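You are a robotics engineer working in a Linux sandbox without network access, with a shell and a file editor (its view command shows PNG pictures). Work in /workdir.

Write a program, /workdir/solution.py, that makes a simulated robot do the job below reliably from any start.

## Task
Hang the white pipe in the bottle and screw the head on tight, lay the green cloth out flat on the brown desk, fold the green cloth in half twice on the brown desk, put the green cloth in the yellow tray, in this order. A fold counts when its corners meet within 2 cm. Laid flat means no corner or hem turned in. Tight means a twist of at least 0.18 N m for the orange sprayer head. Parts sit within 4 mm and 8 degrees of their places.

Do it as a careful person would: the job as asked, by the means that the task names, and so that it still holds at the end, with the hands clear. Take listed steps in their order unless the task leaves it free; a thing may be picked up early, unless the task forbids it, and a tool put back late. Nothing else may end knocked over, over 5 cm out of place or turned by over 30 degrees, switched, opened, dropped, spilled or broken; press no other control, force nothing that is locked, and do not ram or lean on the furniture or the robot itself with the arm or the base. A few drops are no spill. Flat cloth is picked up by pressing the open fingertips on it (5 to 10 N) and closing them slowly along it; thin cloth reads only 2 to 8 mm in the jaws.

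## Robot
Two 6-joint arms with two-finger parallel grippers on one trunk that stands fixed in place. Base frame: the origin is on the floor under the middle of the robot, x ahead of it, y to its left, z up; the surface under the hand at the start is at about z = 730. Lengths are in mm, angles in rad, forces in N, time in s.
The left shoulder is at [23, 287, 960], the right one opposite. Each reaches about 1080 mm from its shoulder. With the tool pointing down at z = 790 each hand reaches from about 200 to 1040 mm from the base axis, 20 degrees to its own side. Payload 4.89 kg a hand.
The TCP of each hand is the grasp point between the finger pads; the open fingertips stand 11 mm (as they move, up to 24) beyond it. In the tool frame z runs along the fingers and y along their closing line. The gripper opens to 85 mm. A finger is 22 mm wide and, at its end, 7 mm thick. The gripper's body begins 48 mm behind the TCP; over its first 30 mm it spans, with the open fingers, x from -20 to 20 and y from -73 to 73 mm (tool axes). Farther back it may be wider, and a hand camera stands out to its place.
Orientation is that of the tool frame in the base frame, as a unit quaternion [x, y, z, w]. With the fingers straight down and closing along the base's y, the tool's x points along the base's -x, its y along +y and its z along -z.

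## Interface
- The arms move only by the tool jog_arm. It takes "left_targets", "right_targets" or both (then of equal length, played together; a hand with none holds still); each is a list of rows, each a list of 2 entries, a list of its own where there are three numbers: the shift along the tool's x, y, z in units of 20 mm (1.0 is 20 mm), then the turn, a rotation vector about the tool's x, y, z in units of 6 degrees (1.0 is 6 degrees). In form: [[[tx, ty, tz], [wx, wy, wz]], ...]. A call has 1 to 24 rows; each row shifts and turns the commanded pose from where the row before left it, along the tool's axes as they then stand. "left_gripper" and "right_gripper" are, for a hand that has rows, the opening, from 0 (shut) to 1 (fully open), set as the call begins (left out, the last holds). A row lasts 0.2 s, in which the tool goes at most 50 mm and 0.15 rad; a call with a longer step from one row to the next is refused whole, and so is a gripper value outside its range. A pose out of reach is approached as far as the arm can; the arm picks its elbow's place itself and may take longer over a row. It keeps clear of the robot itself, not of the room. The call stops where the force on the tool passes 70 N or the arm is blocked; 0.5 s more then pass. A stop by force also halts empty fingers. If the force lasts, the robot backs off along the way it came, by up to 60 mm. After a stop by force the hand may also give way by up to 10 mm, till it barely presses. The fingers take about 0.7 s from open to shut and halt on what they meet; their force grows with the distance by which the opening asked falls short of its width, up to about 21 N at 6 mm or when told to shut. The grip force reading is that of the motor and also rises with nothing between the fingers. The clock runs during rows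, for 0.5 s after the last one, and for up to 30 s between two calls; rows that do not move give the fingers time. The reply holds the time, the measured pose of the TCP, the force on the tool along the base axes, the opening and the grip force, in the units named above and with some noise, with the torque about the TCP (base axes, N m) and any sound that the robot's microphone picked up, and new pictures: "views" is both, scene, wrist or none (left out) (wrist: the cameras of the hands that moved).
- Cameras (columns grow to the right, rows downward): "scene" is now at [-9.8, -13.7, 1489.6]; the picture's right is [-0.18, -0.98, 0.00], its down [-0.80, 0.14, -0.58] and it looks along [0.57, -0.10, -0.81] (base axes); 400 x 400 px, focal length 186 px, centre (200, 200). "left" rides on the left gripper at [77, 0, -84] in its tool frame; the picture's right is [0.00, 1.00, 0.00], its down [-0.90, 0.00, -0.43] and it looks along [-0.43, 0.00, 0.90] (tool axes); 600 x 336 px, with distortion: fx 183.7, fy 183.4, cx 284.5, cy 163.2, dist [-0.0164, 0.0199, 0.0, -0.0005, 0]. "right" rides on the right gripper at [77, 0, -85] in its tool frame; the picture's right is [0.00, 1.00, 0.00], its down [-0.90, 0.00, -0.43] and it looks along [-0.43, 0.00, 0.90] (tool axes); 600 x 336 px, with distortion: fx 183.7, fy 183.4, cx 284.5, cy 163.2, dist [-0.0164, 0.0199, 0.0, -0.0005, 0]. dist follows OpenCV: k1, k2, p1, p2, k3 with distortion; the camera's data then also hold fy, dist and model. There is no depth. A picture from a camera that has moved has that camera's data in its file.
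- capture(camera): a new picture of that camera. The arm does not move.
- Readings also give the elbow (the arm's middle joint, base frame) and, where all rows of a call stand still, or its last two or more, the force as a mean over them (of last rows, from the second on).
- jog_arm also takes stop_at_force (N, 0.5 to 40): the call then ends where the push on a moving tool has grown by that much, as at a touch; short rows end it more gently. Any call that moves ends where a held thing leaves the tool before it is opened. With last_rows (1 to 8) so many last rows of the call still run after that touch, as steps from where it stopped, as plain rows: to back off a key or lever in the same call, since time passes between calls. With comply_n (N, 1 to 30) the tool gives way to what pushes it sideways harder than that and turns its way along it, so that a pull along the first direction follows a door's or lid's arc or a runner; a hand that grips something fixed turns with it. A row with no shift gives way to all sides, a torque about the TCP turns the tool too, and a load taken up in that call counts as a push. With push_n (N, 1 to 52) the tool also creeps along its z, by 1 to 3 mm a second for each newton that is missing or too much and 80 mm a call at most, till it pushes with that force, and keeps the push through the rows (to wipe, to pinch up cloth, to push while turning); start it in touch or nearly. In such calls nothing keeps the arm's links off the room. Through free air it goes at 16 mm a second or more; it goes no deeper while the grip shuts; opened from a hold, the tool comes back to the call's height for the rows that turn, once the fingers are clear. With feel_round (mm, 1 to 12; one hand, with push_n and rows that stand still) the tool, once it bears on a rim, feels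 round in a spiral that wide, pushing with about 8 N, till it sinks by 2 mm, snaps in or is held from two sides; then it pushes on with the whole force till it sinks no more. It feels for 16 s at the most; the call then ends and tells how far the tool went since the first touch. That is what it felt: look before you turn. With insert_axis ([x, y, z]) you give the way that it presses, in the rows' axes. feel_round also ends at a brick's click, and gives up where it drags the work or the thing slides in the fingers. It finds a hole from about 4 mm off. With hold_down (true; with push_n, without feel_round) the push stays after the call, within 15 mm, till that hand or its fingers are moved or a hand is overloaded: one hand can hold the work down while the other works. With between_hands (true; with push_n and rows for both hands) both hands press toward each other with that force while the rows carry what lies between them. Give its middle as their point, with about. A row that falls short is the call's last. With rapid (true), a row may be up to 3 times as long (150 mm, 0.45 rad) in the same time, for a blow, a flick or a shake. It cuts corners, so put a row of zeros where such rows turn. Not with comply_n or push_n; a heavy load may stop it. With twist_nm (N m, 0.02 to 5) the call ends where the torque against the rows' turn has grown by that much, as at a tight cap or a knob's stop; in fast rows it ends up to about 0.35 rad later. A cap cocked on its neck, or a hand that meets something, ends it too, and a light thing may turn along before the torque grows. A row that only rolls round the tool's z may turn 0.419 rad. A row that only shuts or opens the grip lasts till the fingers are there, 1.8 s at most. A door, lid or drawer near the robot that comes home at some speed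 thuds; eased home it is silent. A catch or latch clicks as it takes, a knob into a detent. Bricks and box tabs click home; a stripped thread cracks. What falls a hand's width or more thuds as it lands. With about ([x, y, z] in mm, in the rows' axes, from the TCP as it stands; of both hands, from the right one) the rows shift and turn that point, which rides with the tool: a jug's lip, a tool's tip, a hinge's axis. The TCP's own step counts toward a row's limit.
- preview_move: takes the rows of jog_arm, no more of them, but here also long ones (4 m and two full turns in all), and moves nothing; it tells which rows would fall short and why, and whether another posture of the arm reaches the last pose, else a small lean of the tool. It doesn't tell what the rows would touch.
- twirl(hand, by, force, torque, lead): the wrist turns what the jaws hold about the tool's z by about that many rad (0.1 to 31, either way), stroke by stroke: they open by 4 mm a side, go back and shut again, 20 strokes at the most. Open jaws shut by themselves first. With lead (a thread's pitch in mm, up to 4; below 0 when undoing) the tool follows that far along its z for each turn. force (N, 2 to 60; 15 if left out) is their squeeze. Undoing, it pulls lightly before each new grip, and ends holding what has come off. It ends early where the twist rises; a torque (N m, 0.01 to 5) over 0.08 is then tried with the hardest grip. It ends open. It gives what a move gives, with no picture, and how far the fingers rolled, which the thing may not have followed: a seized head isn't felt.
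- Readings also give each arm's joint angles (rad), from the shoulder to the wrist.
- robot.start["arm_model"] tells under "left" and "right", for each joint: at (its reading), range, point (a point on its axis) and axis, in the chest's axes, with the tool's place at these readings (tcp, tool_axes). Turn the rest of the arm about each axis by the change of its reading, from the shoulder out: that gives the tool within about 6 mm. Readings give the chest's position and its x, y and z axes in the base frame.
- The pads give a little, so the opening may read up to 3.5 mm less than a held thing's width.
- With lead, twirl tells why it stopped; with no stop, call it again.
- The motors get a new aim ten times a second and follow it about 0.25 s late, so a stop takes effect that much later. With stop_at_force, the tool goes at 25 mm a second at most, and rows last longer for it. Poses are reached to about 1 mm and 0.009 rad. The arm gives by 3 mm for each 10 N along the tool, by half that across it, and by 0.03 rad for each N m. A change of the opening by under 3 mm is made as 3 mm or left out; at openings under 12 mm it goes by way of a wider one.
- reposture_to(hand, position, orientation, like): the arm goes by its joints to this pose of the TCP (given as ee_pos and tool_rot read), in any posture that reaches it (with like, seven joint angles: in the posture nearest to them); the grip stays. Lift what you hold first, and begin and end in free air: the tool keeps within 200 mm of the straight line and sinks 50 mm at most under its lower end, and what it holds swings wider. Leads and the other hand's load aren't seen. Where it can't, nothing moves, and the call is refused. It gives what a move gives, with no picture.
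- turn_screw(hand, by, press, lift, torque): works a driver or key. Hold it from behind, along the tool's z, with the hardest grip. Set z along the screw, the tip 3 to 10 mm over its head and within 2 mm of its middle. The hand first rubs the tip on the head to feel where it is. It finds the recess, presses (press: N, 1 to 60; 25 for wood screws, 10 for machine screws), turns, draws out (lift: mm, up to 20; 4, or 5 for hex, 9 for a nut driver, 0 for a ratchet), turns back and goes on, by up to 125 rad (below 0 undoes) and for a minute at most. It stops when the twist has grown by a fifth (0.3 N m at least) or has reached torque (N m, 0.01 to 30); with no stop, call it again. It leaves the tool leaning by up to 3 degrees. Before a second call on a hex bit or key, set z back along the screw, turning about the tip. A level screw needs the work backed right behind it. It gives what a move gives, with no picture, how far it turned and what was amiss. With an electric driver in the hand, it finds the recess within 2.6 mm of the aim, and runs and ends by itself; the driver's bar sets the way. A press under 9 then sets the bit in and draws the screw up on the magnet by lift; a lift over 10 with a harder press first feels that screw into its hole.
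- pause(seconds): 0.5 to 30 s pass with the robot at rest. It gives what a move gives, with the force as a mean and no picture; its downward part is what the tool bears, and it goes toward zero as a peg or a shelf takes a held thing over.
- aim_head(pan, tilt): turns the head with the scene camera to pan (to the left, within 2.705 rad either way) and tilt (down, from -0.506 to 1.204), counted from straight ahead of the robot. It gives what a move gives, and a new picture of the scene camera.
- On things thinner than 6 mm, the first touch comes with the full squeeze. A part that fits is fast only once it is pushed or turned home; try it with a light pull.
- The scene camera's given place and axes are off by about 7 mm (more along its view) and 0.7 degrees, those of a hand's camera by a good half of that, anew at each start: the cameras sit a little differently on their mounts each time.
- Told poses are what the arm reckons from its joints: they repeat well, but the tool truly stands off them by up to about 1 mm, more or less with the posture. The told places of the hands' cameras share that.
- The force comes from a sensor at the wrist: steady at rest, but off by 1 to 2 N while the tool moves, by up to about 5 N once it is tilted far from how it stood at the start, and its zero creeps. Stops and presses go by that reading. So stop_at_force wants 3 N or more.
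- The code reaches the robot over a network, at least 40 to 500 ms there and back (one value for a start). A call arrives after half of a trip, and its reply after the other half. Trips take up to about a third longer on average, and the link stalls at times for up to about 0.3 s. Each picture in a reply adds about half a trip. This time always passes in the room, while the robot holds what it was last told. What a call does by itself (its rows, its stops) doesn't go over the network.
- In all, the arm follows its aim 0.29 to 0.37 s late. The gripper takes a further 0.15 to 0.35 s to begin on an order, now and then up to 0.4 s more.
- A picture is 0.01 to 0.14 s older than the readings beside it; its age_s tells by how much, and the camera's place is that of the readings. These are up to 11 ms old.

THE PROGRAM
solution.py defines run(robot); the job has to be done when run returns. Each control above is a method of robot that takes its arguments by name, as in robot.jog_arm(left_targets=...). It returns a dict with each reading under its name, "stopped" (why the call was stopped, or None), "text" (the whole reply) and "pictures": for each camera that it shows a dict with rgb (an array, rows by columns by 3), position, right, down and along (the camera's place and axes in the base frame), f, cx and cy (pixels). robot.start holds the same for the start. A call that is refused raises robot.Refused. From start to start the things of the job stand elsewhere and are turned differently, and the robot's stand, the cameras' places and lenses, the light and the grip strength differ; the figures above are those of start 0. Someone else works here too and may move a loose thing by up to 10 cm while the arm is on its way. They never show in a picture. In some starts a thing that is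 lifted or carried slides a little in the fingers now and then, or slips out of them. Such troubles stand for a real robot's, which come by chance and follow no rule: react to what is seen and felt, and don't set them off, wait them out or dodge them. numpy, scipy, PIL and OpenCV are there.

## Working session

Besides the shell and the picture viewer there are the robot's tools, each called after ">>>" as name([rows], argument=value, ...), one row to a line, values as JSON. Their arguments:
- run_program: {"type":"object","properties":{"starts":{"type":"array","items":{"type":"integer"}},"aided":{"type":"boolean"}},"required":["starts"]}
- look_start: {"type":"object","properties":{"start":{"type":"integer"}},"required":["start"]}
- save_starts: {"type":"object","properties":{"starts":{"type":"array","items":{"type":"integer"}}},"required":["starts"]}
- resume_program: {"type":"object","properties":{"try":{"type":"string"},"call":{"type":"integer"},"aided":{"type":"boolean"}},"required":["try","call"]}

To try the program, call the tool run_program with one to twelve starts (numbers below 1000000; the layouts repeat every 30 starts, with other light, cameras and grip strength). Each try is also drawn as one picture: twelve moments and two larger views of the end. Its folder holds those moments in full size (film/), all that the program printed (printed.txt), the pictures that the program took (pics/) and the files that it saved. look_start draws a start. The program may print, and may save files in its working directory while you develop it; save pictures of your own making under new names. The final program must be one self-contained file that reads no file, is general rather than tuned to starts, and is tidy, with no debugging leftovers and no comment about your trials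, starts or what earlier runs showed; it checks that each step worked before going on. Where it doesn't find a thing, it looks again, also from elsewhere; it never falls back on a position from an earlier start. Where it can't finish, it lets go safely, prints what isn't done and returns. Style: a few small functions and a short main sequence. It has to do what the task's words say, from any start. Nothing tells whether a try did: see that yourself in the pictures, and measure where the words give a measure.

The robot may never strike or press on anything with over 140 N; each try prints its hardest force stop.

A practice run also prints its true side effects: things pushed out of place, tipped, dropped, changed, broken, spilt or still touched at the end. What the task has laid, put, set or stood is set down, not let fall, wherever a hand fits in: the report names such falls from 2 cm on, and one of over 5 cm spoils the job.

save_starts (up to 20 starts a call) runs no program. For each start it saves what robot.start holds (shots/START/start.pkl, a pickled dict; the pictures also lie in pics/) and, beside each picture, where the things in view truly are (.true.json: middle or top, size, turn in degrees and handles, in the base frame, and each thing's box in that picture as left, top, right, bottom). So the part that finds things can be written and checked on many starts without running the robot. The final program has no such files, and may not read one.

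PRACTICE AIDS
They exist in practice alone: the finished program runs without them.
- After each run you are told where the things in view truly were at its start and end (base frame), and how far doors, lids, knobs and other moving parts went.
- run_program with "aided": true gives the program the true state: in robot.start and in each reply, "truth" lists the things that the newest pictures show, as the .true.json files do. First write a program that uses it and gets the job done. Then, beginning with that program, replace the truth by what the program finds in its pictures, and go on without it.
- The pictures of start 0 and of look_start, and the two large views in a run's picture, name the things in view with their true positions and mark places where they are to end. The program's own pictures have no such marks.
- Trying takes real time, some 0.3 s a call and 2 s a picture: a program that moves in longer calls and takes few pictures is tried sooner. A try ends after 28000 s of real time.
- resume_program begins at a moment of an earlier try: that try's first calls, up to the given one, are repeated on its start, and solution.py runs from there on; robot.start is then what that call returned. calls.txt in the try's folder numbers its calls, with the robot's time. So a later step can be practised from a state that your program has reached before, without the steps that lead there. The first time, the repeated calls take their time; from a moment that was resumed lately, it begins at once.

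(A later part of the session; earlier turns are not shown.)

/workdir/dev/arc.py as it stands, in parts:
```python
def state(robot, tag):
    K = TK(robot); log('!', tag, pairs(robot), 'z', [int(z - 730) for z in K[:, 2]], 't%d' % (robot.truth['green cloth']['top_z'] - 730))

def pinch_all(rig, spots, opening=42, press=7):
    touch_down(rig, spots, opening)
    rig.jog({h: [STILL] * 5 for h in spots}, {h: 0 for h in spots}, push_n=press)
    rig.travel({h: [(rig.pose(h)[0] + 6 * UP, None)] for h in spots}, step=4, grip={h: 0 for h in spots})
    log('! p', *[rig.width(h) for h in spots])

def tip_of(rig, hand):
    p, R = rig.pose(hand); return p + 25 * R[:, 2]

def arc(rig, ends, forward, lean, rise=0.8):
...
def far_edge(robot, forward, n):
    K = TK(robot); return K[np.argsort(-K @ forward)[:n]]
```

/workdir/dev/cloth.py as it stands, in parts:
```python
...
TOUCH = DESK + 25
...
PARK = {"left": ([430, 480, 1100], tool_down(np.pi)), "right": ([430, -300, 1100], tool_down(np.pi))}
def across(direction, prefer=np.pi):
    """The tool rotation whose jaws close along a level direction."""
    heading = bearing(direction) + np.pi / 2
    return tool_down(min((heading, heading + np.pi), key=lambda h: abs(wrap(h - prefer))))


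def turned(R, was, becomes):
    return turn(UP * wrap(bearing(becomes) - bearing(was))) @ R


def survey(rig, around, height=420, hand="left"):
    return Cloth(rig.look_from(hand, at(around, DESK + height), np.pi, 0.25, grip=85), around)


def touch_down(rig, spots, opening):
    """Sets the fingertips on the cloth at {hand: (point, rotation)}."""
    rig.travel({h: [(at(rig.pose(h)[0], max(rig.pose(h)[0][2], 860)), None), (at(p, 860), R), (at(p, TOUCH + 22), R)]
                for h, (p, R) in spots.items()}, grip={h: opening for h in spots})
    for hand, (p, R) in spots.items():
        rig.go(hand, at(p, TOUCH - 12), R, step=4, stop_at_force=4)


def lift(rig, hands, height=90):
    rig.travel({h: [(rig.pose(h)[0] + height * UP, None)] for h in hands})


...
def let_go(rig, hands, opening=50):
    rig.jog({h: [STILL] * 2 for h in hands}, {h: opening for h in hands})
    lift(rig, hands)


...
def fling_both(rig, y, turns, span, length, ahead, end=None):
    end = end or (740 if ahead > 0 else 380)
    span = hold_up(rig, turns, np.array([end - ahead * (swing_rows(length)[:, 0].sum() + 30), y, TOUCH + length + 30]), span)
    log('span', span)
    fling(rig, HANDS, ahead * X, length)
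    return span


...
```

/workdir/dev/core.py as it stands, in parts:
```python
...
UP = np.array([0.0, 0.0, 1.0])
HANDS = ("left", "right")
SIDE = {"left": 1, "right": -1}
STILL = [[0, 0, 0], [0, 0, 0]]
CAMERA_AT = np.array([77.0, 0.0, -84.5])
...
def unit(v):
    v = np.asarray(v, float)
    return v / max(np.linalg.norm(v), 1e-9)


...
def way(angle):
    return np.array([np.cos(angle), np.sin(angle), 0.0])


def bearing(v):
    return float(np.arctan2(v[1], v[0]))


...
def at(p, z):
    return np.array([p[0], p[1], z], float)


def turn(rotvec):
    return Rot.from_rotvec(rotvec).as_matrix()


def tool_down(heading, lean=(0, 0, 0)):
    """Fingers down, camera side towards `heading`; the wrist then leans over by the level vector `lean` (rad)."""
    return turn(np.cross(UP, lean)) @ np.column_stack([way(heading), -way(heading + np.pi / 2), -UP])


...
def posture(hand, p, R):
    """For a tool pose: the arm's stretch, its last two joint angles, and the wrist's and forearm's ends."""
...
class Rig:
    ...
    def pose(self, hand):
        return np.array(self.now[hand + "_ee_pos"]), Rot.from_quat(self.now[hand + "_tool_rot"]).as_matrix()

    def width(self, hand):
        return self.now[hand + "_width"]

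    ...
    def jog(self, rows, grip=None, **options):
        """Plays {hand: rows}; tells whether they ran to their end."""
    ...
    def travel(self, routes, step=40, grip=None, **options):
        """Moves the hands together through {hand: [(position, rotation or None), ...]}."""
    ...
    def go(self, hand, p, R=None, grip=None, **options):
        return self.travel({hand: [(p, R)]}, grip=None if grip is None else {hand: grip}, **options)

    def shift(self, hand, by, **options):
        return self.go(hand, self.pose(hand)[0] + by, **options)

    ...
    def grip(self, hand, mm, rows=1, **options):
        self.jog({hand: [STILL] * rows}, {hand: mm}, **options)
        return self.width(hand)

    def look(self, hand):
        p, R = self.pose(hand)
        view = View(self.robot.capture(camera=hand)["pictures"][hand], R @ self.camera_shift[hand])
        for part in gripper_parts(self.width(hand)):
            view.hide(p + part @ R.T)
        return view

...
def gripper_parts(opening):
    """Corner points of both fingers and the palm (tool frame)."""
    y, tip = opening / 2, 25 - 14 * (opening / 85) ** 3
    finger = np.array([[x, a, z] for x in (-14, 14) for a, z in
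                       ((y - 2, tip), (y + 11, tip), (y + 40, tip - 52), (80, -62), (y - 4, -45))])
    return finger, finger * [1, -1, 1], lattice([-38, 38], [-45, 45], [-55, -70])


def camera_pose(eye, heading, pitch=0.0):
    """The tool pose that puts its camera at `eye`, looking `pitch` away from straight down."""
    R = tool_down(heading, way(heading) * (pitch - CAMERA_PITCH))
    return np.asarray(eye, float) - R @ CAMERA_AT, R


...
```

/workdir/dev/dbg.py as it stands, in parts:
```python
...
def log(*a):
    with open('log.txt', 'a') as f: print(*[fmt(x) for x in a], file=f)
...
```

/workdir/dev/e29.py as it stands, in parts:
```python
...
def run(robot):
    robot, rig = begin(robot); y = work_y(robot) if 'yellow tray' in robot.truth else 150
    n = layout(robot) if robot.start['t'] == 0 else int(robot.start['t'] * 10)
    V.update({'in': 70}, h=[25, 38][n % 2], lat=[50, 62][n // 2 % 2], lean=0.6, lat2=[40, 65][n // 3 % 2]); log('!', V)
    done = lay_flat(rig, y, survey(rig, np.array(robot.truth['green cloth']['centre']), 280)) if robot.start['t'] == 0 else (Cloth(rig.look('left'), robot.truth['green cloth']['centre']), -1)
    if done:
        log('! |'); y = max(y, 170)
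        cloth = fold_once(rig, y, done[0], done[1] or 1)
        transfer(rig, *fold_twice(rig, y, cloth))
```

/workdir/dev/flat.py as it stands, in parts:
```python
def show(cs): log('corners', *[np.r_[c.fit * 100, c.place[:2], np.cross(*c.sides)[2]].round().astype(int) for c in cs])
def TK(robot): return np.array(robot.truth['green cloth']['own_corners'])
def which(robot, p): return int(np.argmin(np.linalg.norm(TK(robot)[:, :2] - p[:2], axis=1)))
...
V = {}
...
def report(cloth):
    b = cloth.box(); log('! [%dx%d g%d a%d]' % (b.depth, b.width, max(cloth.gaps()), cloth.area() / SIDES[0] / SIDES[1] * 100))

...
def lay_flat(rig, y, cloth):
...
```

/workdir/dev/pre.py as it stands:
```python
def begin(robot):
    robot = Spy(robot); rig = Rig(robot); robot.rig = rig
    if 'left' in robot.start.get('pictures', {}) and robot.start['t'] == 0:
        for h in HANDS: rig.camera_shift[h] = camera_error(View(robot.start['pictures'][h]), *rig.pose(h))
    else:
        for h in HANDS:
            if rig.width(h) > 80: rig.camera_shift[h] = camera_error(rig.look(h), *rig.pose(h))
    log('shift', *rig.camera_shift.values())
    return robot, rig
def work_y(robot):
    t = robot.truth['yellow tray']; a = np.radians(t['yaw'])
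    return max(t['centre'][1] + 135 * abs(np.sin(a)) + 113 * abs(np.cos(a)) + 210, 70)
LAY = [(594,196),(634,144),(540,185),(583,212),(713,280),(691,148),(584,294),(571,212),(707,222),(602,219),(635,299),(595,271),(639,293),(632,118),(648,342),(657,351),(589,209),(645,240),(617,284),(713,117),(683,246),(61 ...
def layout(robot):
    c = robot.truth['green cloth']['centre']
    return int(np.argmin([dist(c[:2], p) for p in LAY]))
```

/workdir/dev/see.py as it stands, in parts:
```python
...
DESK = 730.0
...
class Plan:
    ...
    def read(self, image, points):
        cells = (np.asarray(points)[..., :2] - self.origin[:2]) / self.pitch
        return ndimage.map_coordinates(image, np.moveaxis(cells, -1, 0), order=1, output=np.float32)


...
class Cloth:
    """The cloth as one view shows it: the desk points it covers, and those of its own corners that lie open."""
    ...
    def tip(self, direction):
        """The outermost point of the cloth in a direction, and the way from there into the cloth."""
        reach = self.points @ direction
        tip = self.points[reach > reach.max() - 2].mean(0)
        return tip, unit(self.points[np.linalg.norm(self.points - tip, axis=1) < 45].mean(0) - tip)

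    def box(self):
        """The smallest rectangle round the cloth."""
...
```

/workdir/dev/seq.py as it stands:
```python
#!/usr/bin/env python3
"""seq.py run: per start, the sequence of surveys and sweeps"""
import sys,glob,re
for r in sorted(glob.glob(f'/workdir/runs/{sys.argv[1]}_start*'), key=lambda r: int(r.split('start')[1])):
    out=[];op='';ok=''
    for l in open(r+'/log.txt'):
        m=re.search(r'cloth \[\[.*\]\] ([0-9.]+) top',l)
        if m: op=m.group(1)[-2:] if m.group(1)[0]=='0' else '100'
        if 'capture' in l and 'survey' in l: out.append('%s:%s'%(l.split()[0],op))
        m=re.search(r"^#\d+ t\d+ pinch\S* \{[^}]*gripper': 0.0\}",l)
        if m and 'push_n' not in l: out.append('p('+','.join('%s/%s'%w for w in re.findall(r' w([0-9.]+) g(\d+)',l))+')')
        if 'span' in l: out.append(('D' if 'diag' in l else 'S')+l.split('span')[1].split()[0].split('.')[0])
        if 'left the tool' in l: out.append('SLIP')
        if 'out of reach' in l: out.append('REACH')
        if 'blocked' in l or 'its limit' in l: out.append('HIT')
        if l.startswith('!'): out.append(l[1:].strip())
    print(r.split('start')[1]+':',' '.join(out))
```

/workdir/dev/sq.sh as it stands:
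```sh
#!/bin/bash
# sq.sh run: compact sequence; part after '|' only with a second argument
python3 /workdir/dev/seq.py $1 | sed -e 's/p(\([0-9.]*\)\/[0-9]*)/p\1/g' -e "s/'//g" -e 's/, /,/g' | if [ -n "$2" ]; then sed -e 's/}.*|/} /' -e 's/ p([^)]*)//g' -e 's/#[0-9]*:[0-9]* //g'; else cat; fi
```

View /workdir/tmp/m.png

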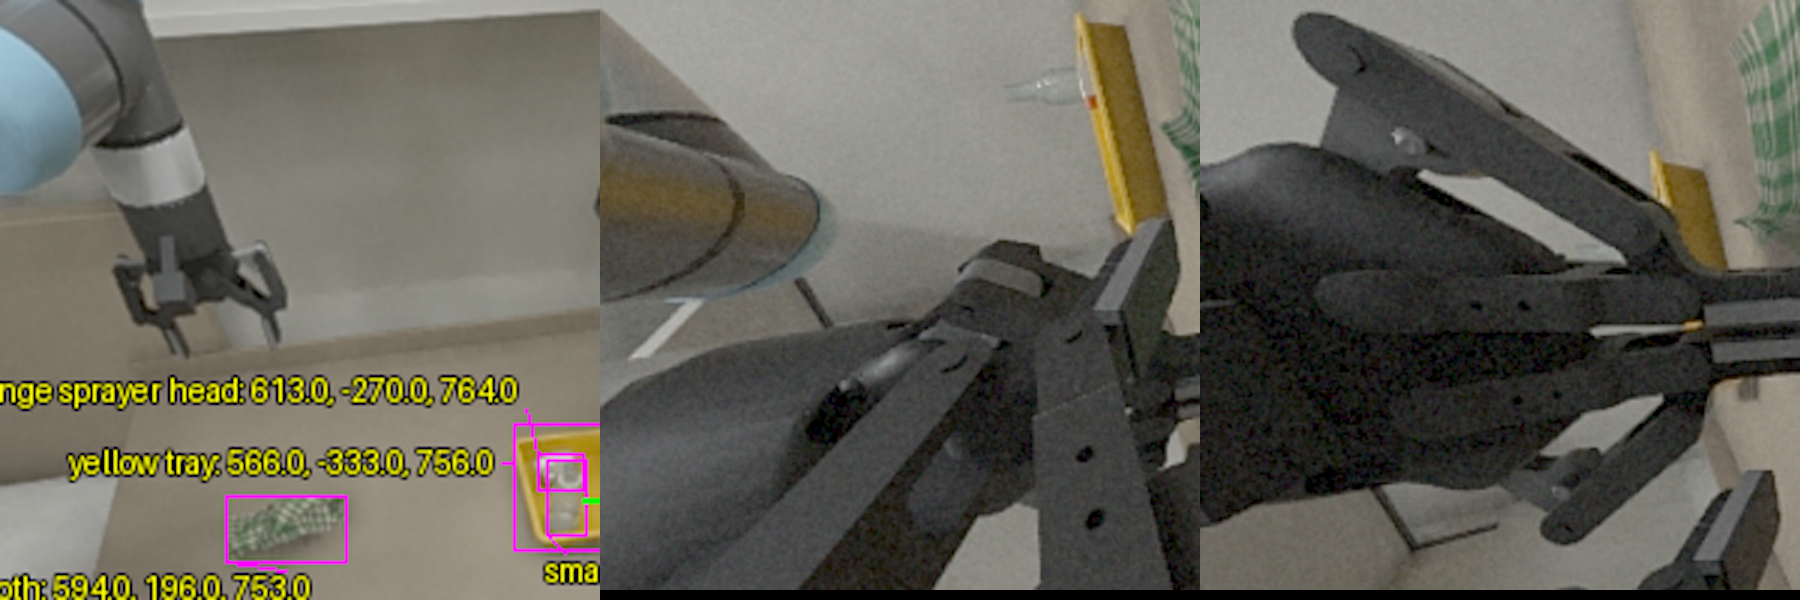

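```bash
cd /workdir/dev; cat > e30.py <<'E'

def press(rig, spots, force=8):
    touch_down(rig, spots, 0)
    rig.jog({h: [STILL] * 2 for h in spots}, push_n=force)
    lift(rig, spots, 60)

def fold_once(rig, y, cloth, ahead):
    b = cloth.box()
    press(rig, {h: (b.middle + ahead * (b.depth / 2 - 19) * b.ahead + SIDE[h] * (b.width / 2 - 18) * b.left, across(b.ahead, SIDE[h] * np.pi / 2)) for h in HANDS})
    pinch_all(rig, {h: (b.middle + SIDE[h] * (b.width / 2 - 14) * b.left, across(b.ahead, SIDE[h] * np.pi / 2)) for h in HANDS}, 52, 7)
    fling_both(rig, y, {h: turned(rig.pose(h)[1], b.ahead, X) for h in HANDS}, b.width - 30, b.depth / 2 - 15, 1, 630)
    let_go(rig, HANDS, 35); rig.go('right', *PARK['right']); state(rig.robot, 'F1')
    cloth = survey(rig, [560, y, 0], 330); report(cloth)
    return cloth

def tcp_for(tip, R):
    return tip - 25 * R[:, 2]

def scoop(rig, hand, corner, along, inward, hem, spine, grasp):
    helper = 'left' if hand == 'right' else 'right'
    rig.go(hand, *PARK[hand])
    pinch_all(rig, {helper: (corner + 32 * inward + V['bite'] * along, across(along, bearing(inward)) if 0 else tool_down(bearing(inward), 0.3 * inward))}, 14 + 2 * V['bite'], 7)
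    pivot = corner + hem * along; hinge = unit(corner + spine * inward - pivot)
    hinge *= np.sign(np.cross(hinge, -along)[2])
    raised = lambda p, angle: pivot + turn(hinge * angle) @ (p - pivot)
    held = corner + 30 * inward + 22 * along; p0 = rig.pose(helper)[0] - 6 * UP; th = V['th']
    rig.travel({helper: [(p0 + raised(held, a) - held, None) for a in (th / 3, th * 2 / 3, th)]}, step=10); state(rig.robot, 'up')
    flat = np.column_stack([along, np.cross(inward, along), inward]); R = turn(hinge * th) @ flat
    R = R @ turn([0, 0, 0.25 * np.sign(R[2, 1])])
    p = raised(corner + grasp * along + V['deep'] * inward, th); p[2] = max(p[2], DESK + 43)
    rig.travel({hand: [(p - 90 * R[:, 2] + 110 * UP, R), (p - 60 * R[:, 2] - 10 * UP, R)]}, grip={hand: 60}); rig.look(hand)
    rig.go(hand, p, R, step=10); rig.look(hand)
    rig.grip(hand, 0, 3); log('! w', rig.width(hand))
    rig.grip(helper, 22, 2); rig.shift(helper, 90 * UP + 50 * inward); state(rig.robot, 'shut')
    return helper

def fold_twice(rig, y, cloth):
    b = cloth.box(); L, W = (314, 138) if b.width > 295 else (276, 157); f, side = -b.left, b.ahead
    F = b.middle - b.depth / 2 * side - b.width / 2 * f
    scoop(rig, 'left', F + W * side, -side, f, W, 200, W / 2 + 3)
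    R = tool_down(bearing(-side), -1.05 * f)
    rig.go('left', tcp_for(at(F + W / 2 * side + 15 * f, DESK + 17), R), R, step=10); state(rig.robot, 'flat')
    cloth = survey(rig, F + 20 * side + 120 * f, 330, 'right'); rig.go('right', *PARK['right'])
    b = cloth.box(); tip = at(tip_of(rig, 'left'), DESK)
    F1, F2 = cloth.tip(unit(-f - side))[0], cloth.tip(unit(f - side))[0]
    T1, T2 = far_edge(rig.robot, -f, 2).mean(0), far_edge(rig.robot, f, 2).mean(0)
    log('! err', (F1 - T1).round(), (F2 - T2).round())
    F1, F2 = T1, T2
    depth, lateral = (tip - F1) @ f, (tip - F1) @ side; log('! d%d l%d L%d' % (depth, lateral, L - (F2 - tip) @ f))
    f2 = -b.left; side = b.ahead
    R = tool_down(bearing(-side), -1.05 * f2); rig.go('left', rig.pose('left')[0], R); f = f2
    arc(rig, {'left': at(F2 - (depth + 4) * f + lateral * side, DESK + 14)}, f, 1.05 + 0.6, 0.75); state(rig.robot, 'held')
    rig.travel({'left': [(rig.pose('left')[0] + 10 * UP, None)] * 2}, grip={'left': 24})
    rig.shift('left', -70 * rig.pose('left')[1][:, 2], step=15); state(rig.robot, 'F2')
    cloth = survey(rig, F2 - 80 * f + 40 * side, 280); report(cloth)
    return f, side, L / 2, W

def transfer(rig, f, side, L, W):
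    K = at(np.median(TK(rig.robot), 0), DESK)
    scoop(rig, 'right', K - L * f, f, side, L, W + 30, L - V['lat2'])
    rig.go('left', *PARK['left'])
    p = K - V['lat2'] * f; D = tool_down(bearing(f))
    rig.travel({'right': [(at(p + 50 * side, TOUCH + 90), tool_down(bearing(f), -0.7 * side)), (at(p + 100 * side, TOUCH + 200), D), (at(p + 100 * side + 50 * Y, TOUCH + 200), D), (at(p + 125 * side, TOUCH + 125), D)]}, step=20); state(rig.robot, 'air')
    rig.go('left', *camera_pose(at(p + 125 * side + 300 * Y, 900), np.pi / 2, 1.25), grip=85); rig.look('left'); rig.go('left', *PARK['left'])
    rig.travel({'right': [(at(p + 110 * side, TOUCH + 105), D), (at(p + 60 * side, TOUCH + 55), D), (at(p - 5 * side, TOUCH + 14), tool_down(bearing(f), -0.4 * side))]}, step=12)
    rig.travel({'right': [(rig.pose('right')[0] + 6 * UP, None)] * 2}, grip={'right': 30})
    rig.shift('right', -70 * rig.pose('right')[1][:, 2], step=15); state(rig.robot, 'T'); rig.go('right', *PARK['right'])
    cloth = survey(rig, p + 40 * side, 280); report(cloth)

def run(robot):
    robot, rig = begin(robot); y = work_y(robot) if 'yellow tray' in robot.truth else 150
    n = layout(robot) if robot.start['t'] == 0 else int(robot.start['t'] * 10)
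    V.update(bite=[17, 11][n % 2], th=[0.96, 1.15][n // 2 % 2], deep=2, lat2=[55, 70][n // 3 % 2]); log('!', V)
    done = lay_flat(rig, y, survey(rig, np.array(robot.truth['green cloth']['centre']), 280)) if robot.start['t'] == 0 else (Cloth(rig.look('left'), robot.truth['green cloth']['centre']), -1)
    if done:
        log('! |'); y = max(y, 170)
        cloth = fold_once(rig, y, done[0], done[1] or 1)
        transfer(rig, *fold_twice(rig, y, cloth))
E
cat > t_f.py <<'E'
exec(open('tlib.py').read())
X,Y=way(0),way(np.pi/2)
for hand,corner,along,inward,hem,spine,grasp in (('left',np.array([630,327,730.]),-X,-Y,138,200,72),('left',np.array([630,400,730.]),-X,-Y,157,200,81),('right',np.array([490,170,730.]),-Y,X,157,168,102),('right',np.array([490,250,730.]),-Y,X,138,187,68)):
  for th in (.96,1.15):
    pivot = corner + hem * along; hinge = unit(corner + spine * inward - pivot)
    hinge *= np.sign(np.cross(hinge, -along)[2])
    raised = lambda p, angle: pivot + turn(hinge * angle) @ (p - pivot)
    held = corner + 30 * inward + 22 * along
    flat = np.column_stack([along, np.cross(inward, along), inward]); R = turn(hinge * th) @ flat
    R0=R; R = R @ turn([0, 0, 0.25 * np.sign(R[2, 1])])
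    p = raised(corner + grasp * along + 2 * inward, th); z=p[2]; p[2] = max(p[2], DESK + 43)
    parts=np.vstack(gripper_parts(60)[:2]); low=(p+parts@R.T)
    print(hand,th,'held',raised(held,th)-corner,'p',p-corner,round(z-730),'xz',R0[2,0].round(2),R[2,0].round(2),'cam z',(p+R@CAMERA_AT)[2].round()-730,'low',low[:,2].min().round()-730,np.array(posture(hand,p,R)[:3])*[1,10,10])
print(camera_pose([600,400,900],np.pi/2,1.25), posture('left',*camera_pose([600,400,900],np.pi/2,1.25)))
print(camera_pose([600,400,900],np.pi/2,-1.25), posture('left',*camera_pose([600,400,900],np.pi/2,-1.25)))
E
python3 t_f.py
```

```text
left 0.96 held [-49.5 -49.   64.3] p [-90.7 -14.9  43.6] 44 xz -0.67 -0.51 cam z 44.0 low -3.0 [336.4  25.7  12.2]
left 1.15 held [-60.2 -56.4  71.6] p [-97.9 -19.9  48.5] 49 xz -0.75 -0.63 cam z 44.0 low 6.0 [297.5  25.6  12. ]
left 0.96 held [-51.4 -53.1  71.8] p [-100.6  -17.4   48. ] 48 xz -0.64 -0.48 cam z 54.0 low 2.0 [349.1  24.7  13.4]
left 1.15 held [-62.8 -62.   80. ] p [-108.2  -23.4   53.4] 53 xz -0.72 -0.59 cam z 55.0 low 10.0 [305.2  24.7  13.4]
right 0.96 held [ 52.8 -46.4  64. ] p [  13.3 -114.1   43. ] 32 xz -0.6 -0.44 cam z 57.0 low -3.0 [433.   19.8  -7.1]
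right 1.15 held [ 61.6 -55.8  71.3] p [  17.7 -118.8   43. ] 35 xz -0.67 -0.55 cam z 54.0 low 0.0 [416.4  18.1  -6.1]
right 0.96 held [ 49.1 -47.9  61.9] p [ 16.  -86.9  45.2] 45 xz -0.66 -0.5 cam z 48.0 low -1.0 [532.7  21.5  -5.9]
right 1.15 held [ 56.5 -57.9  68.9] p [ 21.4 -94.2  50.3] 50 xz -0.73 -0.61 cam z 49.0 low 7.0 [511.   20.   -4.6]
(array([600. , 285.7, 897.1]), array([[ 0. ,  1. , -0. ],
       [ 0.7, -0. , -0.7],
       [-0.7,  0. , -0.7]])) (450.8696731907095, np.float64(2.323816062525788), np.float64(2.023177301179171), array([ 600. ,  460.3, 1064.6]), array([ 469.6,  550.4, 1096.1]))
(array([600. , 493.3, 834. ]), array([[-0. ,  1. ,  0. ],
       [-0.1, -0. ,  1. ],
       [ 1. , -0. ,  0.1]])) (648.7726326017357, np.float64(0.1370998371627665), np.float64(-1.1141821592949575), array([600. , 253.2, 804.2]), array([697.4, 374.5, 848. ]))
```

```bash
cd /workdir/dev; sed -i -e 's/p\[2\] = max(p\[2\], DESK + 43)/p[2] = max(p[2], DESK - (np.vstack(gripper_parts(54)) @ R[2]).min())/' -e 's/grip={hand: 60}/grip={hand: 54}/' e30.py; ./mk.sh core.py see.py cloth.py dbg.py pre.py flat.py arc.py e30.py
```

```text
(no output)
```

>>> run_program(starts=[0,1,2,3,5,6,7,8,9,10,11,12], aided=true)

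```text
start 0: the program ran to its end; ended at 287 s after 119 calls; force stops 0; side effects: none; picture: runs/038_start0/film.png
truly, at the start (base frame, mm): small bottle middle [513.0, -252.0, 809.0], turned 88.0 degrees; suction pipe middle [563.0, -395.0, 741.0], turned 88.0 degrees; orange sprayer head middle [613.0, -270.0, 764.0], turned 88.0 degrees; green cloth middle [594.0, 196.0, 753.0], its own corners [[619.0, 189.0, 734.0], [629.0, 97.0, 747.0], [576.0, 127.0, 737.0], [641.0, 296.0, 732.0]], 19% lying open; brown desk top [613.0, -95.0, 730.0], turned -90.0 degrees; round tray top [566.0, -333.0, 734.0], turned 88.0 degrees; yellow tray middle [566.0, -333.0, 756.0], turned 88.0 degrees
truly, at the end (base frame, mm): small bottle middle [513.0, -252.0, 809.0], turned 88.0 degrees; suction pipe middle [563.0, -395.0, 741.0], turned 88.0 degrees; orange sprayer head middle [613.0, -270.0, 764.0], turned 88.0 degrees; green cloth middle [586.0, 194.0, 734.0], its own corners [[507.0, 50.0, 736.0], [512.0, 50.0, 731.0], [553.0, 345.0, 756.0], [539.0, 299.0, 732.0]], 48% lying open; brown desk top [613.0, -95.0, 730.0], turned -90.0 degrees; round tray top [566.0, -333.0, 734.0], turned 88.0 degrees; yellow tray middle [566.0, -333.0, 756.0], turned 88.0 degrees

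start 1: the program ran to its end; ended at 307 s after 119 calls; force stops 0; side effects: none; picture: runs/038_start1/film.png
truly, at the start (base frame, mm): small bottle middle [596.0, -223.0, 809.0], turned 64.0 degrees; suction pipe middle [582.0, -373.0, 741.0], turned 64.0 degrees; orange sprayer head middle [679.0, -281.0, 764.0], turned 64.0 degrees; green cloth middle [634.0, 144.0, 752.0], its own corners [[660.0, 129.0, 731.0], [658.0, 44.0, 746.0], [577.0, 119.0, 761.0], [695.0, 241.0, 732.0]], 22% lying open; brown desk top [713.0, -145.0, 730.0], turned -90.0 degrees; round tray top [610.0, -319.0, 734.0], turned 64.0 degrees; yellow tray middle [610.0, -319.0, 756.0], turned 64.0 degrees
truly, at the end (base frame, mm): small bottle middle [596.0, -223.0, 809.0], turned 64.0 degrees; suction pipe middle [582.0, -373.0, 741.0], turned 64.0 degrees; orange sprayer head middle [679.0, -281.0, 764.0], turned 64.0 degrees; green cloth middle [579.0, 187.0, 732.0], its own corners [[501.0, 34.0, 736.0], [507.0, 36.0, 731.0], [529.0, 348.0, 731.0], [525.0, 345.0, 732.0]], 52% lying open; brown desk top [713.0, -145.0, 730.0], turned -90.0 degrees; round tray top [610.0, -319.0, 734.0], turned 64.0 degrees; yellow tray middle [610.0, -319.0, 756.0], turned 64.0 degrees

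start 2: the program ran to its end; ended at 463 s after 186 calls; force stops 0; side effects: none; picture: runs/038_start2/film.png
truly, at the start (base frame, mm): small bottle middle [401.0, -266.0, 809.0], turned 163.0 degrees; suction pipe middle [552.0, -256.0, 741.0], turned 163.0 degrees; orange sprayer head middle [446.0, -175.0, 764.0], turned 163.0 degrees; green cloth middle [540.0, 185.0, 749.0], its own corners [[590.0, 203.0, 732.0], [637.0, 119.0, 758.0], [498.0, 191.0, 731.0], [552.0, 293.0, 738.0]], 27% lying open; brown desk top [613.0, -45.0, 730.0], turned -90.0 degrees; round tray top [494.0, -237.0, 734.0], turned 163.0 degrees; yellow tray middle [494.0, -237.0, 756.0], turned 163.0 degrees
truly, at the end (base frame, mm): small bottle middle [401.0, -266.0, 809.0], turned 163.0 degrees; suction pipe middle [552.0, -256.0, 741.0], turned 163.0 degrees; orange sprayer head middle [446.0, -175.0, 764.0], turned 163.0 degrees; green cloth middle [492.0, 141.0, 737.0], its own corners [[369.0, 214.0, 755.0], [380.0, -10.0, 735.0], [600.0, 30.0, 735.0], [591.0, 295.0, 742.0]], 73% lying open; brown desk top [613.0, -45.0, 730.0], turned -90.0 degrees; round tray top [494.0, -237.0, 734.0], turned 163.0 degrees; yellow tray middle [494.0, -237.0, 756.0], turned 163.0 degrees

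start 3: the program ran to its end; ended at 324 s after 137 calls; force stops 0; side effects: none; picture: runs/038_start3/film.png
truly, at the start (base frame, mm): small bottle middle [558.0, -317.0, 809.0], turned 136.0 degrees; suction pipe middle [698.0, -375.0, 741.0], turned 136.0 degrees; orange sprayer head middle [639.0, -255.0, 764.0], turned 136.0 degrees; green cloth middle [583.0, 212.0, 752.0], its own corners [[627.0, 196.0, 731.0], [616.0, 111.0, 741.0], [529.0, 259.0, 733.0], [650.0, 283.0, 731.0]], 23% lying open; brown desk top [663.0, -95.0, 730.0], turned -90.0 degrees; round tray top [654.0, -332.0, 734.0], turned 136.0 degrees; yellow tray middle [654.0, -332.0, 756.0], turned 136.0 degrees
truly, at the end (base frame, mm): small bottle middle [558.0, -317.0, 809.0], turned 136.0 degrees; suction pipe middle [698.0, -375.0, 741.0], turned 136.0 degrees; orange sprayer head middle [639.0, -255.0, 764.0], turned 136.0 degrees; green cloth middle [555.0, 144.0, 737.0], its own corners [[498.0, 47.0, 731.0], [486.0, 82.0, 738.0], [490.0, 50.0, 731.0], [481.0, 272.0, 731.0]], 33% lying open; brown desk top [663.0, -95.0, 730.0], turned -90.0 degrees; round tray top [654.0, -332.0, 734.0], turned 136.0 degrees; yellow tray middle [654.0, -332.0, 756.0], turned 136.0 degrees

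start 5: the program ran to its end; ended at 311 s after 133 calls; force stops 0; side effects: none; picture: runs/038_start5/film.png
truly, at the start (base frame, mm): small bottle middle [686.0, -351.0, 809.0], turned -155.0 degrees; suction pipe middle [792.0, -243.0, 741.0], turned -155.0 degrees; orange sprayer head middle [658.0, -254.0, 764.0], turned -155.0 degrees; green cloth middle [691.0, 148.0, 754.0], its own corners [[717.0, 156.0, 735.0], [756.0, 76.0, 739.0], [649.0, 138.0, 787.0], [696.0, 270.0, 731.0]], 23% lying open; brown desk top [713.0, -145.0, 730.0], turned -90.0 degrees; round tray top [736.0, -268.0, 734.0], turned -155.0 degrees; yellow tray middle [736.0, -268.0, 756.0], turned -155.0 degrees
truly, at the end (base frame, mm): small bottle middle [686.0, -351.0, 809.0], turned -155.0 degrees; suction pipe middle [792.0, -243.0, 741.0], turned -155.0 degrees; orange sprayer head middle [658.0, -254.0, 764.0], turned -155.0 degrees; green cloth middle [581.0, 188.0, 732.0], its own corners [[501.0, 41.0, 742.0], [505.0, 40.0, 731.0], [535.0, 349.0, 731.0], [527.0, 340.0, 731.0]], 51% lying open; brown desk top [713.0, -145.0, 730.0], turned -90.0 degrees; round tray top [736.0, -268.0, 734.0], turned -155.0 degrees

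start 6: the program ran to its end; ended at 301 s after 118 calls; force stops 0; side effects: none; picture: runs/038_start6/film.png
truly, at the start (base frame, mm): small bottle middle [437.0, -352.0, 809.0], turned -162.0 degrees; suction pipe middle [555.0, -257.0, 741.0], turned -162.0 degrees; orange sprayer head middle [421.0, -253.0, 764.0], turned -162.0 degrees; green cloth middle [584.0, 294.0, 752.0], its own corners [[612.0, 296.0, 731.0], [642.0, 221.0, 745.0], [592.0, 204.0, 731.0], [602.0, 397.0, 731.0]], 20% lying open; brown desk top [613.0, -45.0, 730.0], turned -90.0 degrees; round tray top [496.0, -275.0, 734.0], turned -162.0 degrees; yellow tray middle [496.0, -275.0, 756.0], turned -162.0 degrees
truly, at the end (base frame, mm): small bottle middle [437.0, -352.0, 809.0], turned -162.0 degrees; suction pipe middle [555.0, -257.0, 741.0], turned -162.0 degrees; orange sprayer head middle [421.0, -253.0, 764.0], turned -162.0 degrees; green cloth middle [571.0, 175.0, 737.0], its own corners [[533.0, 304.0, 741.0], [513.0, 46.0, 733.0], [485.0, 43.0, 737.0], [529.0, 304.0, 732.0]], 49% lying open; brown desk top [613.0, -45.0, 730.0], turned -90.0 degrees; round tray top [496.0, -275.0, 734.0], turned -162.0 degrees; yellow tray middle [496.0, -275.0, 756.0], turned -162.0 degrees

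start 7: the program ran to its end; ended at 278 s after 119 calls; force stops 0; side effects: none; picture: runs/038_start7/film.png
truly, at the start (base frame, mm): small bottle middle [754.0, -464.0, 809.0], turned -93.0 degrees; suction pipe middle [706.0, -320.0, 741.0], turned -93.0 degrees; orange sprayer head middle [654.0, -444.0, 764.0], turned -93.0 degrees; green cloth middle [571.0, 212.0, 749.0], its own corners [[601.0, 203.0, 731.0], [627.0, 126.0, 739.0], [527.0, 196.0, 766.0], [609.0, 335.0, 732.0]], 23% lying open; brown desk top [663.0, -45.0, 730.0], turned -90.0 degrees; round tray top [702.0, -382.0, 734.0], turned -93.0 degrees; yellow tray middle [702.0, -382.0, 756.0], turned -93.0 degrees
truly, at the end (base frame, mm): small bottle middle [754.0, -464.0, 809.0], turned -93.0 degrees; suction pipe middle [706.0, -320.0, 741.0], turned -93.0 degrees; orange sprayer head middle [654.0, -444.0, 764.0], turned -93.0 degrees; green cloth middle [578.0, 196.0, 732.0], its own corners [[507.0, 45.0, 732.0], [514.0, 41.0, 731.0], [518.0, 354.0, 731.0], [518.0, 348.0, 733.0]], 51% lying open; brown desk top [663.0, -45.0, 730.0], turned -90.0 degrees; round tray top [702.0, -382.0, 734.0], turned -93.0 degrees

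start 8: the program ran to its end; ended at 379 s after 155 calls; force stops 0; side effects: none; picture: runs/038_start8/film.png
truly, at the start (base frame, mm): small bottle middle [666.0, -435.0, 809.0], turned -93.0 degrees; suction pipe middle [618.0, -291.0, 741.0], turned -93.0 degrees; orange sprayer head middle [567.0, -415.0, 764.0], turned -93.0 degrees; green cloth middle [707.0, 222.0, 753.0], its own corners [[738.0, 220.0, 731.0], [760.0, 141.0, 742.0], [659.0, 180.0, 755.0], [739.0, 330.0, 732.0]], 21% lying open; brown desk top [713.0, -45.0, 730.0], turned -90.0 degrees; round tray top [615.0, -352.0, 734.0], turned -93.0 degrees; yellow tray middle [615.0, -352.0, 756.0], turned -93.0 degrees
truly, at the end (base frame, mm): small bottle middle [666.0, -435.0, 809.0], turned -93.0 degrees; suction pipe middle [618.0, -291.0, 741.0], turned -93.0 degrees; orange sprayer head middle [567.0, -415.0, 764.0], turned -93.0 degrees; green cloth middle [583.0, 201.0, 733.0], its own corners [[538.0, 362.0, 731.0], [522.0, 352.0, 731.0], [518.0, 43.0, 731.0], [513.0, 52.0, 744.0]], 51% lying open; brown desk top [713.0, -45.0, 730.0], turned -90.0 degrees; round tray top [615.0, -352.0, 734.0], turned -93.0 degrees; yellow tray middle [615.0, -352.0, 756.0], turned -93.0 degrees

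start 9: the program ran to its end; ended at 290 s after 132 calls; force stops 0; side effects: none; picture: runs/038_start9/film.png
truly, at the start (base frame, mm): small bottle middle [610.0, -424.0, 809.0], turned 165.0 degrees; suction pipe middle [761.0, -408.0, 741.0], turned 165.0 degrees; orange sprayer head middle [650.0, -331.0, 764.0], turned 165.0 degrees; green cloth middle [602.0, 219.0, 749.0], its own corners [[633.0, 225.0, 731.0], [660.0, 147.0, 740.0], [547.0, 193.0, 748.0], [613.0, 328.0, 731.0]], 22% lying open; brown desk top [613.0, -45.0, 730.0], turned -90.0 degrees; round tray top [701.0, -391.0, 734.0], turned 165.0 degrees; yellow tray middle [701.0, -391.0, 756.0], turned 165.0 degrees
truly, at the end (base frame, mm): small bottle middle [610.0, -424.0, 809.0], turned 165.0 degrees; suction pipe middle [761.0, -408.0, 741.0], turned 165.0 degrees; orange sprayer head middle [650.0, -331.0, 764.0], turned 165.0 degrees; green cloth middle [567.0, 180.0, 733.0], its own corners [[502.0, 308.0, 755.0], [486.0, 48.0, 739.0], [489.0, 44.0, 731.0], [501.0, 316.0, 741.0]], 51% lying open; brown desk top [613.0, -45.0, 730.0], turned -90.0 degrees; round tray top [701.0, -391.0, 734.0], turned 165.0 degrees

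start 10: the program ran to its end; ended at 348 s after 138 calls; force stops 0; side effects: none; picture: runs/038_start10/film.png
truly, at the start (base frame, mm): small bottle middle [440.0, -398.0, 809.0], turned 150.0 degrees; suction pipe middle [590.0, -422.0, 741.0], turned 150.0 degrees; orange sprayer head middle [504.0, -319.0, 764.0], turned 150.0 degrees; green cloth middle [635.0, 299.0, 753.0], its own corners [[689.0, 287.0, 731.0], [678.0, 206.0, 761.0], [588.0, 329.0, 731.0], [693.0, 385.0, 735.0]], 25% lying open; brown desk top [663.0, 5.0, 730.0], turned -90.0 degrees; round tray top [537.0, -391.0, 734.0], turned 150.0 degrees; yellow tray middle [537.0, -391.0, 756.0], turned 150.0 degrees
truly, at the end (base frame, mm): small bottle middle [440.0, -398.0, 809.0], turned 150.0 degrees; suction pipe middle [590.0, -422.0, 741.0], turned 150.0 degrees; orange sprayer head middle [504.0, -319.0, 764.0], turned 150.0 degrees; green cloth middle [581.0, 192.0, 733.0], its own corners [[508.0, 38.0, 737.0], [504.0, 43.0, 739.0], [530.0, 341.0, 736.0], [528.0, 334.0, 731.0]], 50% lying open; brown desk top [663.0, 5.0, 730.0], turned -90.0 degrees; round tray top [537.0, -391.0, 734.0], turned 150.0 degrees; yellow tray middle [537.0, -391.0, 756.0], turned 150.0 degrees

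start 11: the program ran to its end; ended at 292 s after 119 calls; force stops 0; side effects: none; picture: runs/038_start11/film.png
truly, at the start (base frame, mm): small bottle middle [690.0, -290.0, 809.0], turned -34.0 degrees; suction pipe middle [542.0, -256.0, 741.0], turned -34.0 degrees; orange sprayer head middle [622.0, -364.0, 764.0], turned -34.0 degrees; green cloth middle [595.0, 271.0, 751.0], its own corners [[631.0, 279.0, 733.0], [664.0, 188.0, 757.0], [587.0, 191.0, 731.0], [611.0, 375.0, 732.0]], 21% lying open; brown desk top [663.0, 5.0, 730.0], turned -90.0 degrees; round tray top [593.0, -291.0, 734.0], turned -34.0 degrees; yellow tray middle [593.0, -291.0, 756.0], turned -34.0 degrees
truly, at the end (base frame, mm): small bottle middle [690.0, -290.0, 809.0], turned -34.0 degrees; suction pipe middle [542.0, -256.0, 741.0], turned -34.0 degrees; orange sprayer head middle [622.0, -364.0, 764.0], turned -34.0 degrees; green cloth middle [574.0, 190.0, 732.0], its own corners [[504.0, 35.0, 732.0], [506.0, 38.0, 731.0], [517.0, 351.0, 731.0], [526.0, 343.0, 733.0]], 52% lying open; brown desk top [663.0, 5.0, 730.0], turned -90.0 degrees; round tray top [593.0, -291.0, 734.0], turned -34.0 degrees; yellow tray middle [593.0, -291.0, 756.0], turned -34.0 degrees

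start 12: the program ran to its end; ended at 301 s after 120 calls; force stops 0; side effects: none; picture: runs/038_start12/film.png
truly, at the start (base frame, mm): small bottle middle [555.0, -285.0, 809.0], turned 81.0 degrees; suction pipe middle [586.0, -434.0, 741.0], turned 81.0 degrees; orange sprayer head middle [651.0, -317.0, 764.0], turned 81.0 degrees; green cloth middle [639.0, 293.0, 754.0], its own corners [[671.0, 287.0, 731.0], [678.0, 211.0, 742.0], [621.0, 201.0, 736.0], [672.0, 389.0, 736.0]], 20% lying open; brown desk top [713.0, -45.0, 730.0], turned -90.0 degrees; round tray top [597.0, -373.0, 734.0], turned 81.0 degrees; yellow tray middle [597.0, -373.0, 756.0], turned 81.0 degrees
truly, at the end (base frame, mm): small bottle middle [555.0, -285.0, 809.0], turned 81.0 degrees; suction pipe middle [586.0, -434.0, 741.0], turned 81.0 degrees; orange sprayer head middle [651.0, -317.0, 764.0], turned 81.0 degrees; green cloth middle [602.0, 219.0, 741.0], its own corners [[585.0, 269.0, 732.0], [567.0, 63.0, 735.0], [561.0, 378.0, 731.0], [581.0, 218.0, 741.0]], 39% lying open; brown desk top [713.0, -45.0, 730.0], turned -90.0 degrees; round tray top [597.0, -373.0, 734.0], turned 81.0 degrees; yellow tray middle [597.0, -373.0, 756.0], turned 81.0 degrees
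```

```bash
cd /workdir/dev; ./sq.sh 038 1 | sed -e 's/ p [0-9.]* [0-9.]* S[0-9]*//' -e 's/ p[0-9.]* p / p/g'; W=12 python3 sheet.py 038 4 2.1 175
```

```text
0: {bite: 17,th: 0.96,deep: 2,lat2: 55}  F1 [7,318,313,316,311,5] z [6,1,1,3] t14 [136x312 g11 a45] p2.50 up [7,314,289,312,288,29] z [6,1,1,3] t81 w 0.00 shut [7,314,282,313,280,36] z [6,1,1,3] t38 flat [7,314,282,313,280,36] z [6,1,1,3] t38 err [-0.0,7.0,0.0] [6.0,6.0,-2.0] d16 l36 L33 held [7,314,282,313,280,36] z [6,1,1,3] t38 F2 [7,314,282,313,280,36] z [6,1,1,3] t38 [139x307 g34 a44] p2.00 REACH up [7,256,256,257,256,28] z [7,1,74,49] t79 w 0.00 shut [7,299,251,298,250,53] z [6,1,26,2] t31 air [7,299,251,298,250,53] z [6,1,26,2] t31 T [7,299,251,298,250,53] z [6,1,26,2] t31 [138x307 g31 a44]
1: {bite: 11,th: 0.96,deep: 2,lat2: 55}  F1 [7,318,310,315,307,8] z [5,1,1,2] t12 [138x311 g12 a45] p2.30 up [8,316,308,313,305,8] z [6,1,2,3] t84 w 0.00 shut [8,316,308,313,305,9] z [6,1,1,2] t15 flat [8,316,308,313,305,9] z [6,1,1,2] t15 err [6.0,-9.0,0.0] [1.0,1.0,-2.0] d15 l56 L19 held [8,316,308,313,305,9] z [6,1,1,2] t15 F2 [8,316,308,313,305,9] z [6,1,1,2] t15 [139x312 g13 a46] p4.90 REACH up [8,279,285,277,283,7] z [6,1,45,50] t64 w 0.00 shut [8,315,311,312,309,5] z [6,1,1,2] t12 air [8,315,311,312,309,5] z [6,1,1,2] t12 T [8,315,311,312,309,5] z [6,1,1,2] t12 [139x312 g8 a46]
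2: {bite: 17,th: 1.15,deep: 2,lat2: 55} p3.2 tip p1.9 S296 B2/0 p2.9 S205 [286x252 g62 a66] clean p4.8 hem2/1 p2.9 S334 B1/0 p2.6 S223 [296x278 g22 a86] [304x275 g20 a90] p2.6 p2.6 S238 [271x272 g41 a76] p2.6 p2.6 S238 [262x273 g31 a74] p2.6 p2.9 S238 [240x276 g33 a66] clean p5.8 B2/1 p2.6 S324 B1/0 p1.3 S216 [271x260 g54 a67]
3: {bite: 11,th: 1.15,deep: 2,lat2: 70}  F1 [272,290,33,19,253,271] z [10,10,3,14] t16 [151x286 g28 a42] p2.10 up [270,289,35,20,247,266] z [16,10,4,13] t97 w 2.30 shut [242,261,59,20,247,267] z [33,10,4,14] t59 flat [261,285,70,27,240,267] z [11,10,4,14] t27 err [-27.0,-9.0,-11.0] [10.0,-10.0,-6.0] d8 l45 L22 held [46,52,209,32,199,230] z [32,10,5,1] t40 F2 [37,10,233,32,199,230] z [1,8,2,1] t37 [127x242 g73 a26] p0.00 SLIP up [37,8,225,33,190,222] z [1,8,1,1] t37 w 0.00 shut [37,8,225,33,190,222] z [1,8,1,1] t37 air [37,8,225,33,190,222] z [1,8,1,1] t37 T [37,8,225,33,190,222] z [1,8,1,1] t37 [132x241 g74 a26]
5: {bite: 11,th: 0.96,deep: 2,lat2: 70}  F1 [10,311,310,311,310,2] z [11,1,1,1] t14 [138x313 g10 a46] p2.40 up [10,310,309,311,310,1] z [11,1,1,2] t82 w 0.00 shut [11,311,309,311,309,2] z [12,1,1,1] t14 flat [11,311,309,311,309,2] z [12,1,1,1] t14 err [5.0,-6.0,1.0] [4.0,3.0,-4.0] d16 l54 L20 held [11,311,309,311,309,2] z [12,1,1,1] t14 F2 [11,311,309,311,309,2] z [12,1,1,1] t14 [139x314 g11 a47] p5.10 REACH up [11,267,274,270,276,8] z [12,1,57,63] t77 w 0.00 shut [11,308,292,309,292,18] z [12,1,1,1] t29 REACH air [11,310,300,310,300,12] z [12,1,1,1] t16 T [11,310,300,310,300,12] z [12,1,1,1] t16 [141x313 g13 a46]
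6: {bite: 17,th: 1.15,deep: 2,lat2: 55}  F1 [275,278,31,24,276,277] z [11,3,5,7] t12 [156x276 g12 a47] p2.90 up [244,253,23,28,255,261] z [2,3,7,4] t96 w 0.00 shut [252,259,14,29,257,263] z [13,3,6,5] t44 flat [252,259,14,29,257,263] z [12,3,6,5] t44 err [-22.0,-19.0,-6.0] [-9.0,5.0,-2.0] d6 l14 L27 held [252,259,14,29,257,263] z [13,3,6,5] t44 F2 [252,259,14,29,257,263] z [13,3,6,5] t44 [163x256 g44 a42] REACH REACH p0.00 up [252,259,14,29,257,263] z [13,3,6,5] t44 w 0.00 shut [253,260,11,28,257,263] z [12,3,7,4] t40 air [253,260,11,28,257,263] z [12,3,7,4] t40 T [258,265,9,28,258,264] z [11,3,7,2] t36 [158x260 g36 a42]
7: {bite: 11,th: 1.15,deep: 2,lat2: 55}  F1 [4,315,314,313,312,1] z [1,1,1,2] t12 [138x311 g9 a46] p2.90 up [4,310,311,311,311,5] z [2,1,4,6] t88 w 0.00 shut [4,311,313,312,314,6] z [2,1,1,2] t13 flat [4,311,313,312,314,6] z [2,1,1,2] t13 err [10.0,-5.0,0.0] [5.0,6.0,0.0] d31 l51 L33 held [4,311,313,312,314,6] z [2,1,1,2] t13 F2 [4,311,313,312,314,6] z [2,1,1,2] t13 [137x312 g14 a46] p2.50 REACH up [5,310,284,312,286,65] z [2,1,1,54] t68 w 0.00 shut [8,308,297,312,301,11] z [2,1,1,2] t28 REACH air [8,309,303,313,307,6] z [2,1,1,3] t16 T [8,309,303,313,307,6] z [2,1,1,3] t16 [138x311 g12 a46]
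8: {bite: 17,th: 0.96,deep: 2,lat2: 55}  F1 [4,315,312,314,311,13] z [5,1,1,14] t18 [139x311 g11 a46] p2.00 up [6,312,310,309,307,13] z [6,2,1,14] t76 w 0.00 shut [4,311,309,309,307,13] z [5,2,1,14] t16 flat [4,311,309,309,307,13] z [5,2,1,14] t16 err [5.0,-7.0,-2.0] [2.0,3.0,-6.0] d18 l57 L23 held [4,311,309,309,307,13] z [5,2,1,14] t16 F2 [4,311,309,309,307,13] z [5,2,1,14] t16 [142x308 g10 a47] p3.10 REACH up [20,270,260,282,273,16] z [54,41,1,14] t69 w 0.00 shut [18,319,311,309,300,16] z [1,1,1,14] t22 air [18,319,311,309,300,16] z [1,1,1,14] t22 T [18,319,311,309,300,16] z [1,1,1,14] t22 [139x313 g14 a46]
9: {bite: 11,th: 0.96,deep: 2,lat2: 70}  F1 [268,271,11,8,272,275] z [16,8,1,7] t17 [126x270 g9 a37] p2.10 up [268,271,10,9,271,274] z [16,9,1,8] t86 w 0.00 shut [269,272,10,9,272,275] z [16,9,1,7] t16 flat [269,272,10,9,272,275] z [16,9,1,7] t16 err [5.0,-7.0,-10.0] [7.0,4.0,-3.0] d21 l61 L25 held [269,272,10,9,272,275] z [16,9,1,7] t16 F2 [269,272,10,9,272,275] z [16,9,1,7] t16 [128x274 g10 a38] REACH p2.40 REACH up [246,251,11,9,252,257] z [59,9,1,52] t59 w 0.00 shut [260,265,16,9,268,272] z [25,9,1,11] t25 air [260,265,16,9,268,272] z [25,9,1,11] t25 T [260,265,16,9,268,272] z [25,9,1,11] t25 [126x276 g12 a37]
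10: {bite: 17,th: 1.15,deep: 2,lat2: 70}  F1 [5,315,314,312,311,2] z [7,9,2,1] t18 [139x310 g12 a46] p7.20 SLIP up [6,315,312,311,308,3] z [7,9,1,1] t17 w 0.00 shut [6,315,312,311,308,3] z [7,9,1,1] t17 flat [6,315,312,311,308,3] z [7,9,1,1] t17 err [9.0,-5.0,1.0] [2.0,4.0,-6.0] d22 l48 L25 held [6,315,312,311,308,3] z [7,9,1,1] t17 F2 [6,315,312,311,308,3] z [7,9,1,1] t17 [140x310 g16 a46] p4.80 REACH up [6,276,275,271,270,8] z [7,9,51,43] t66 w 0.00 shut [6,303,296,299,292,8] z [7,9,6,1] t20 REACH air [6,303,296,299,292,8] z [7,9,6,1] t20 T [6,303,296,299,292,8] z [7,9,6,1] t20 [141x313 g17 a46]
11: {bite: 11,th: 1.15,deep: 2,lat2: 70}  F1 [4,319,316,315,312,10] z [2,1,1,11] t11 [138x312 g9 a46] p2.40 up [4,317,314,313,310,8] z [2,1,2,10] t89 w 0.00 shut [4,318,315,314,311,8] z [2,1,1,9] t13 flat [4,318,315,314,311,8] z [2,1,1,9] t13 err [7.0,-12.0,-3.0] [6.0,3.0,0.0] d18 l54 L17 held [4,318,315,314,311,8] z [2,1,1,9] t13 F2 [4,318,315,314,311,8] z [2,1,1,9] t13 [139x314 g15 a46] p2.40 REACH up [4,316,282,313,279,54] z [2,1,1,39] t52 w 0.00 shut [3,316,308,313,305,12] z [2,1,1,3] t14 REACH air [3,316,308,313,305,12] z [2,1,1,3] t14 T [3,316,308,313,305,12] z [2,1,1,3] t14 [140x311 g14 a45]
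12: {bite: 17,th: 0.96,deep: 2,lat2: 55}  F1 [7,319,313,315,309,11] z [1,1,1,11] t14 [138x310 g8 a46] p2.90 up [5,318,286,314,282,40] z [1,1,1,4] t80 w 0.00 shut [5,317,292,314,288,45] z [1,1,1,2] t32 flat [5,317,292,314,288,45] z [1,1,1,2] t32 err [-10.0,4.0,0.0] [1.0,3.0,1.0] d22 l21 L37 held [5,317,292,314,288,45] z [1,1,1,2] t32 F2 [5,317,292,314,288,45] z [1,1,1,2] t32 [139x314 g20 a45] p1.90 up [5,319,282,315,278,89] z [1,1,1,58] t72 w 1.90 shut [6,316,270,313,268,46] z [1,1,1,2] t52 air [197,120,99,315,170,199] z [2,5,1,66] t148 T [206,111,51,315,155,161] z [2,5,1,11] t45 [148x306 g59 a35]
```

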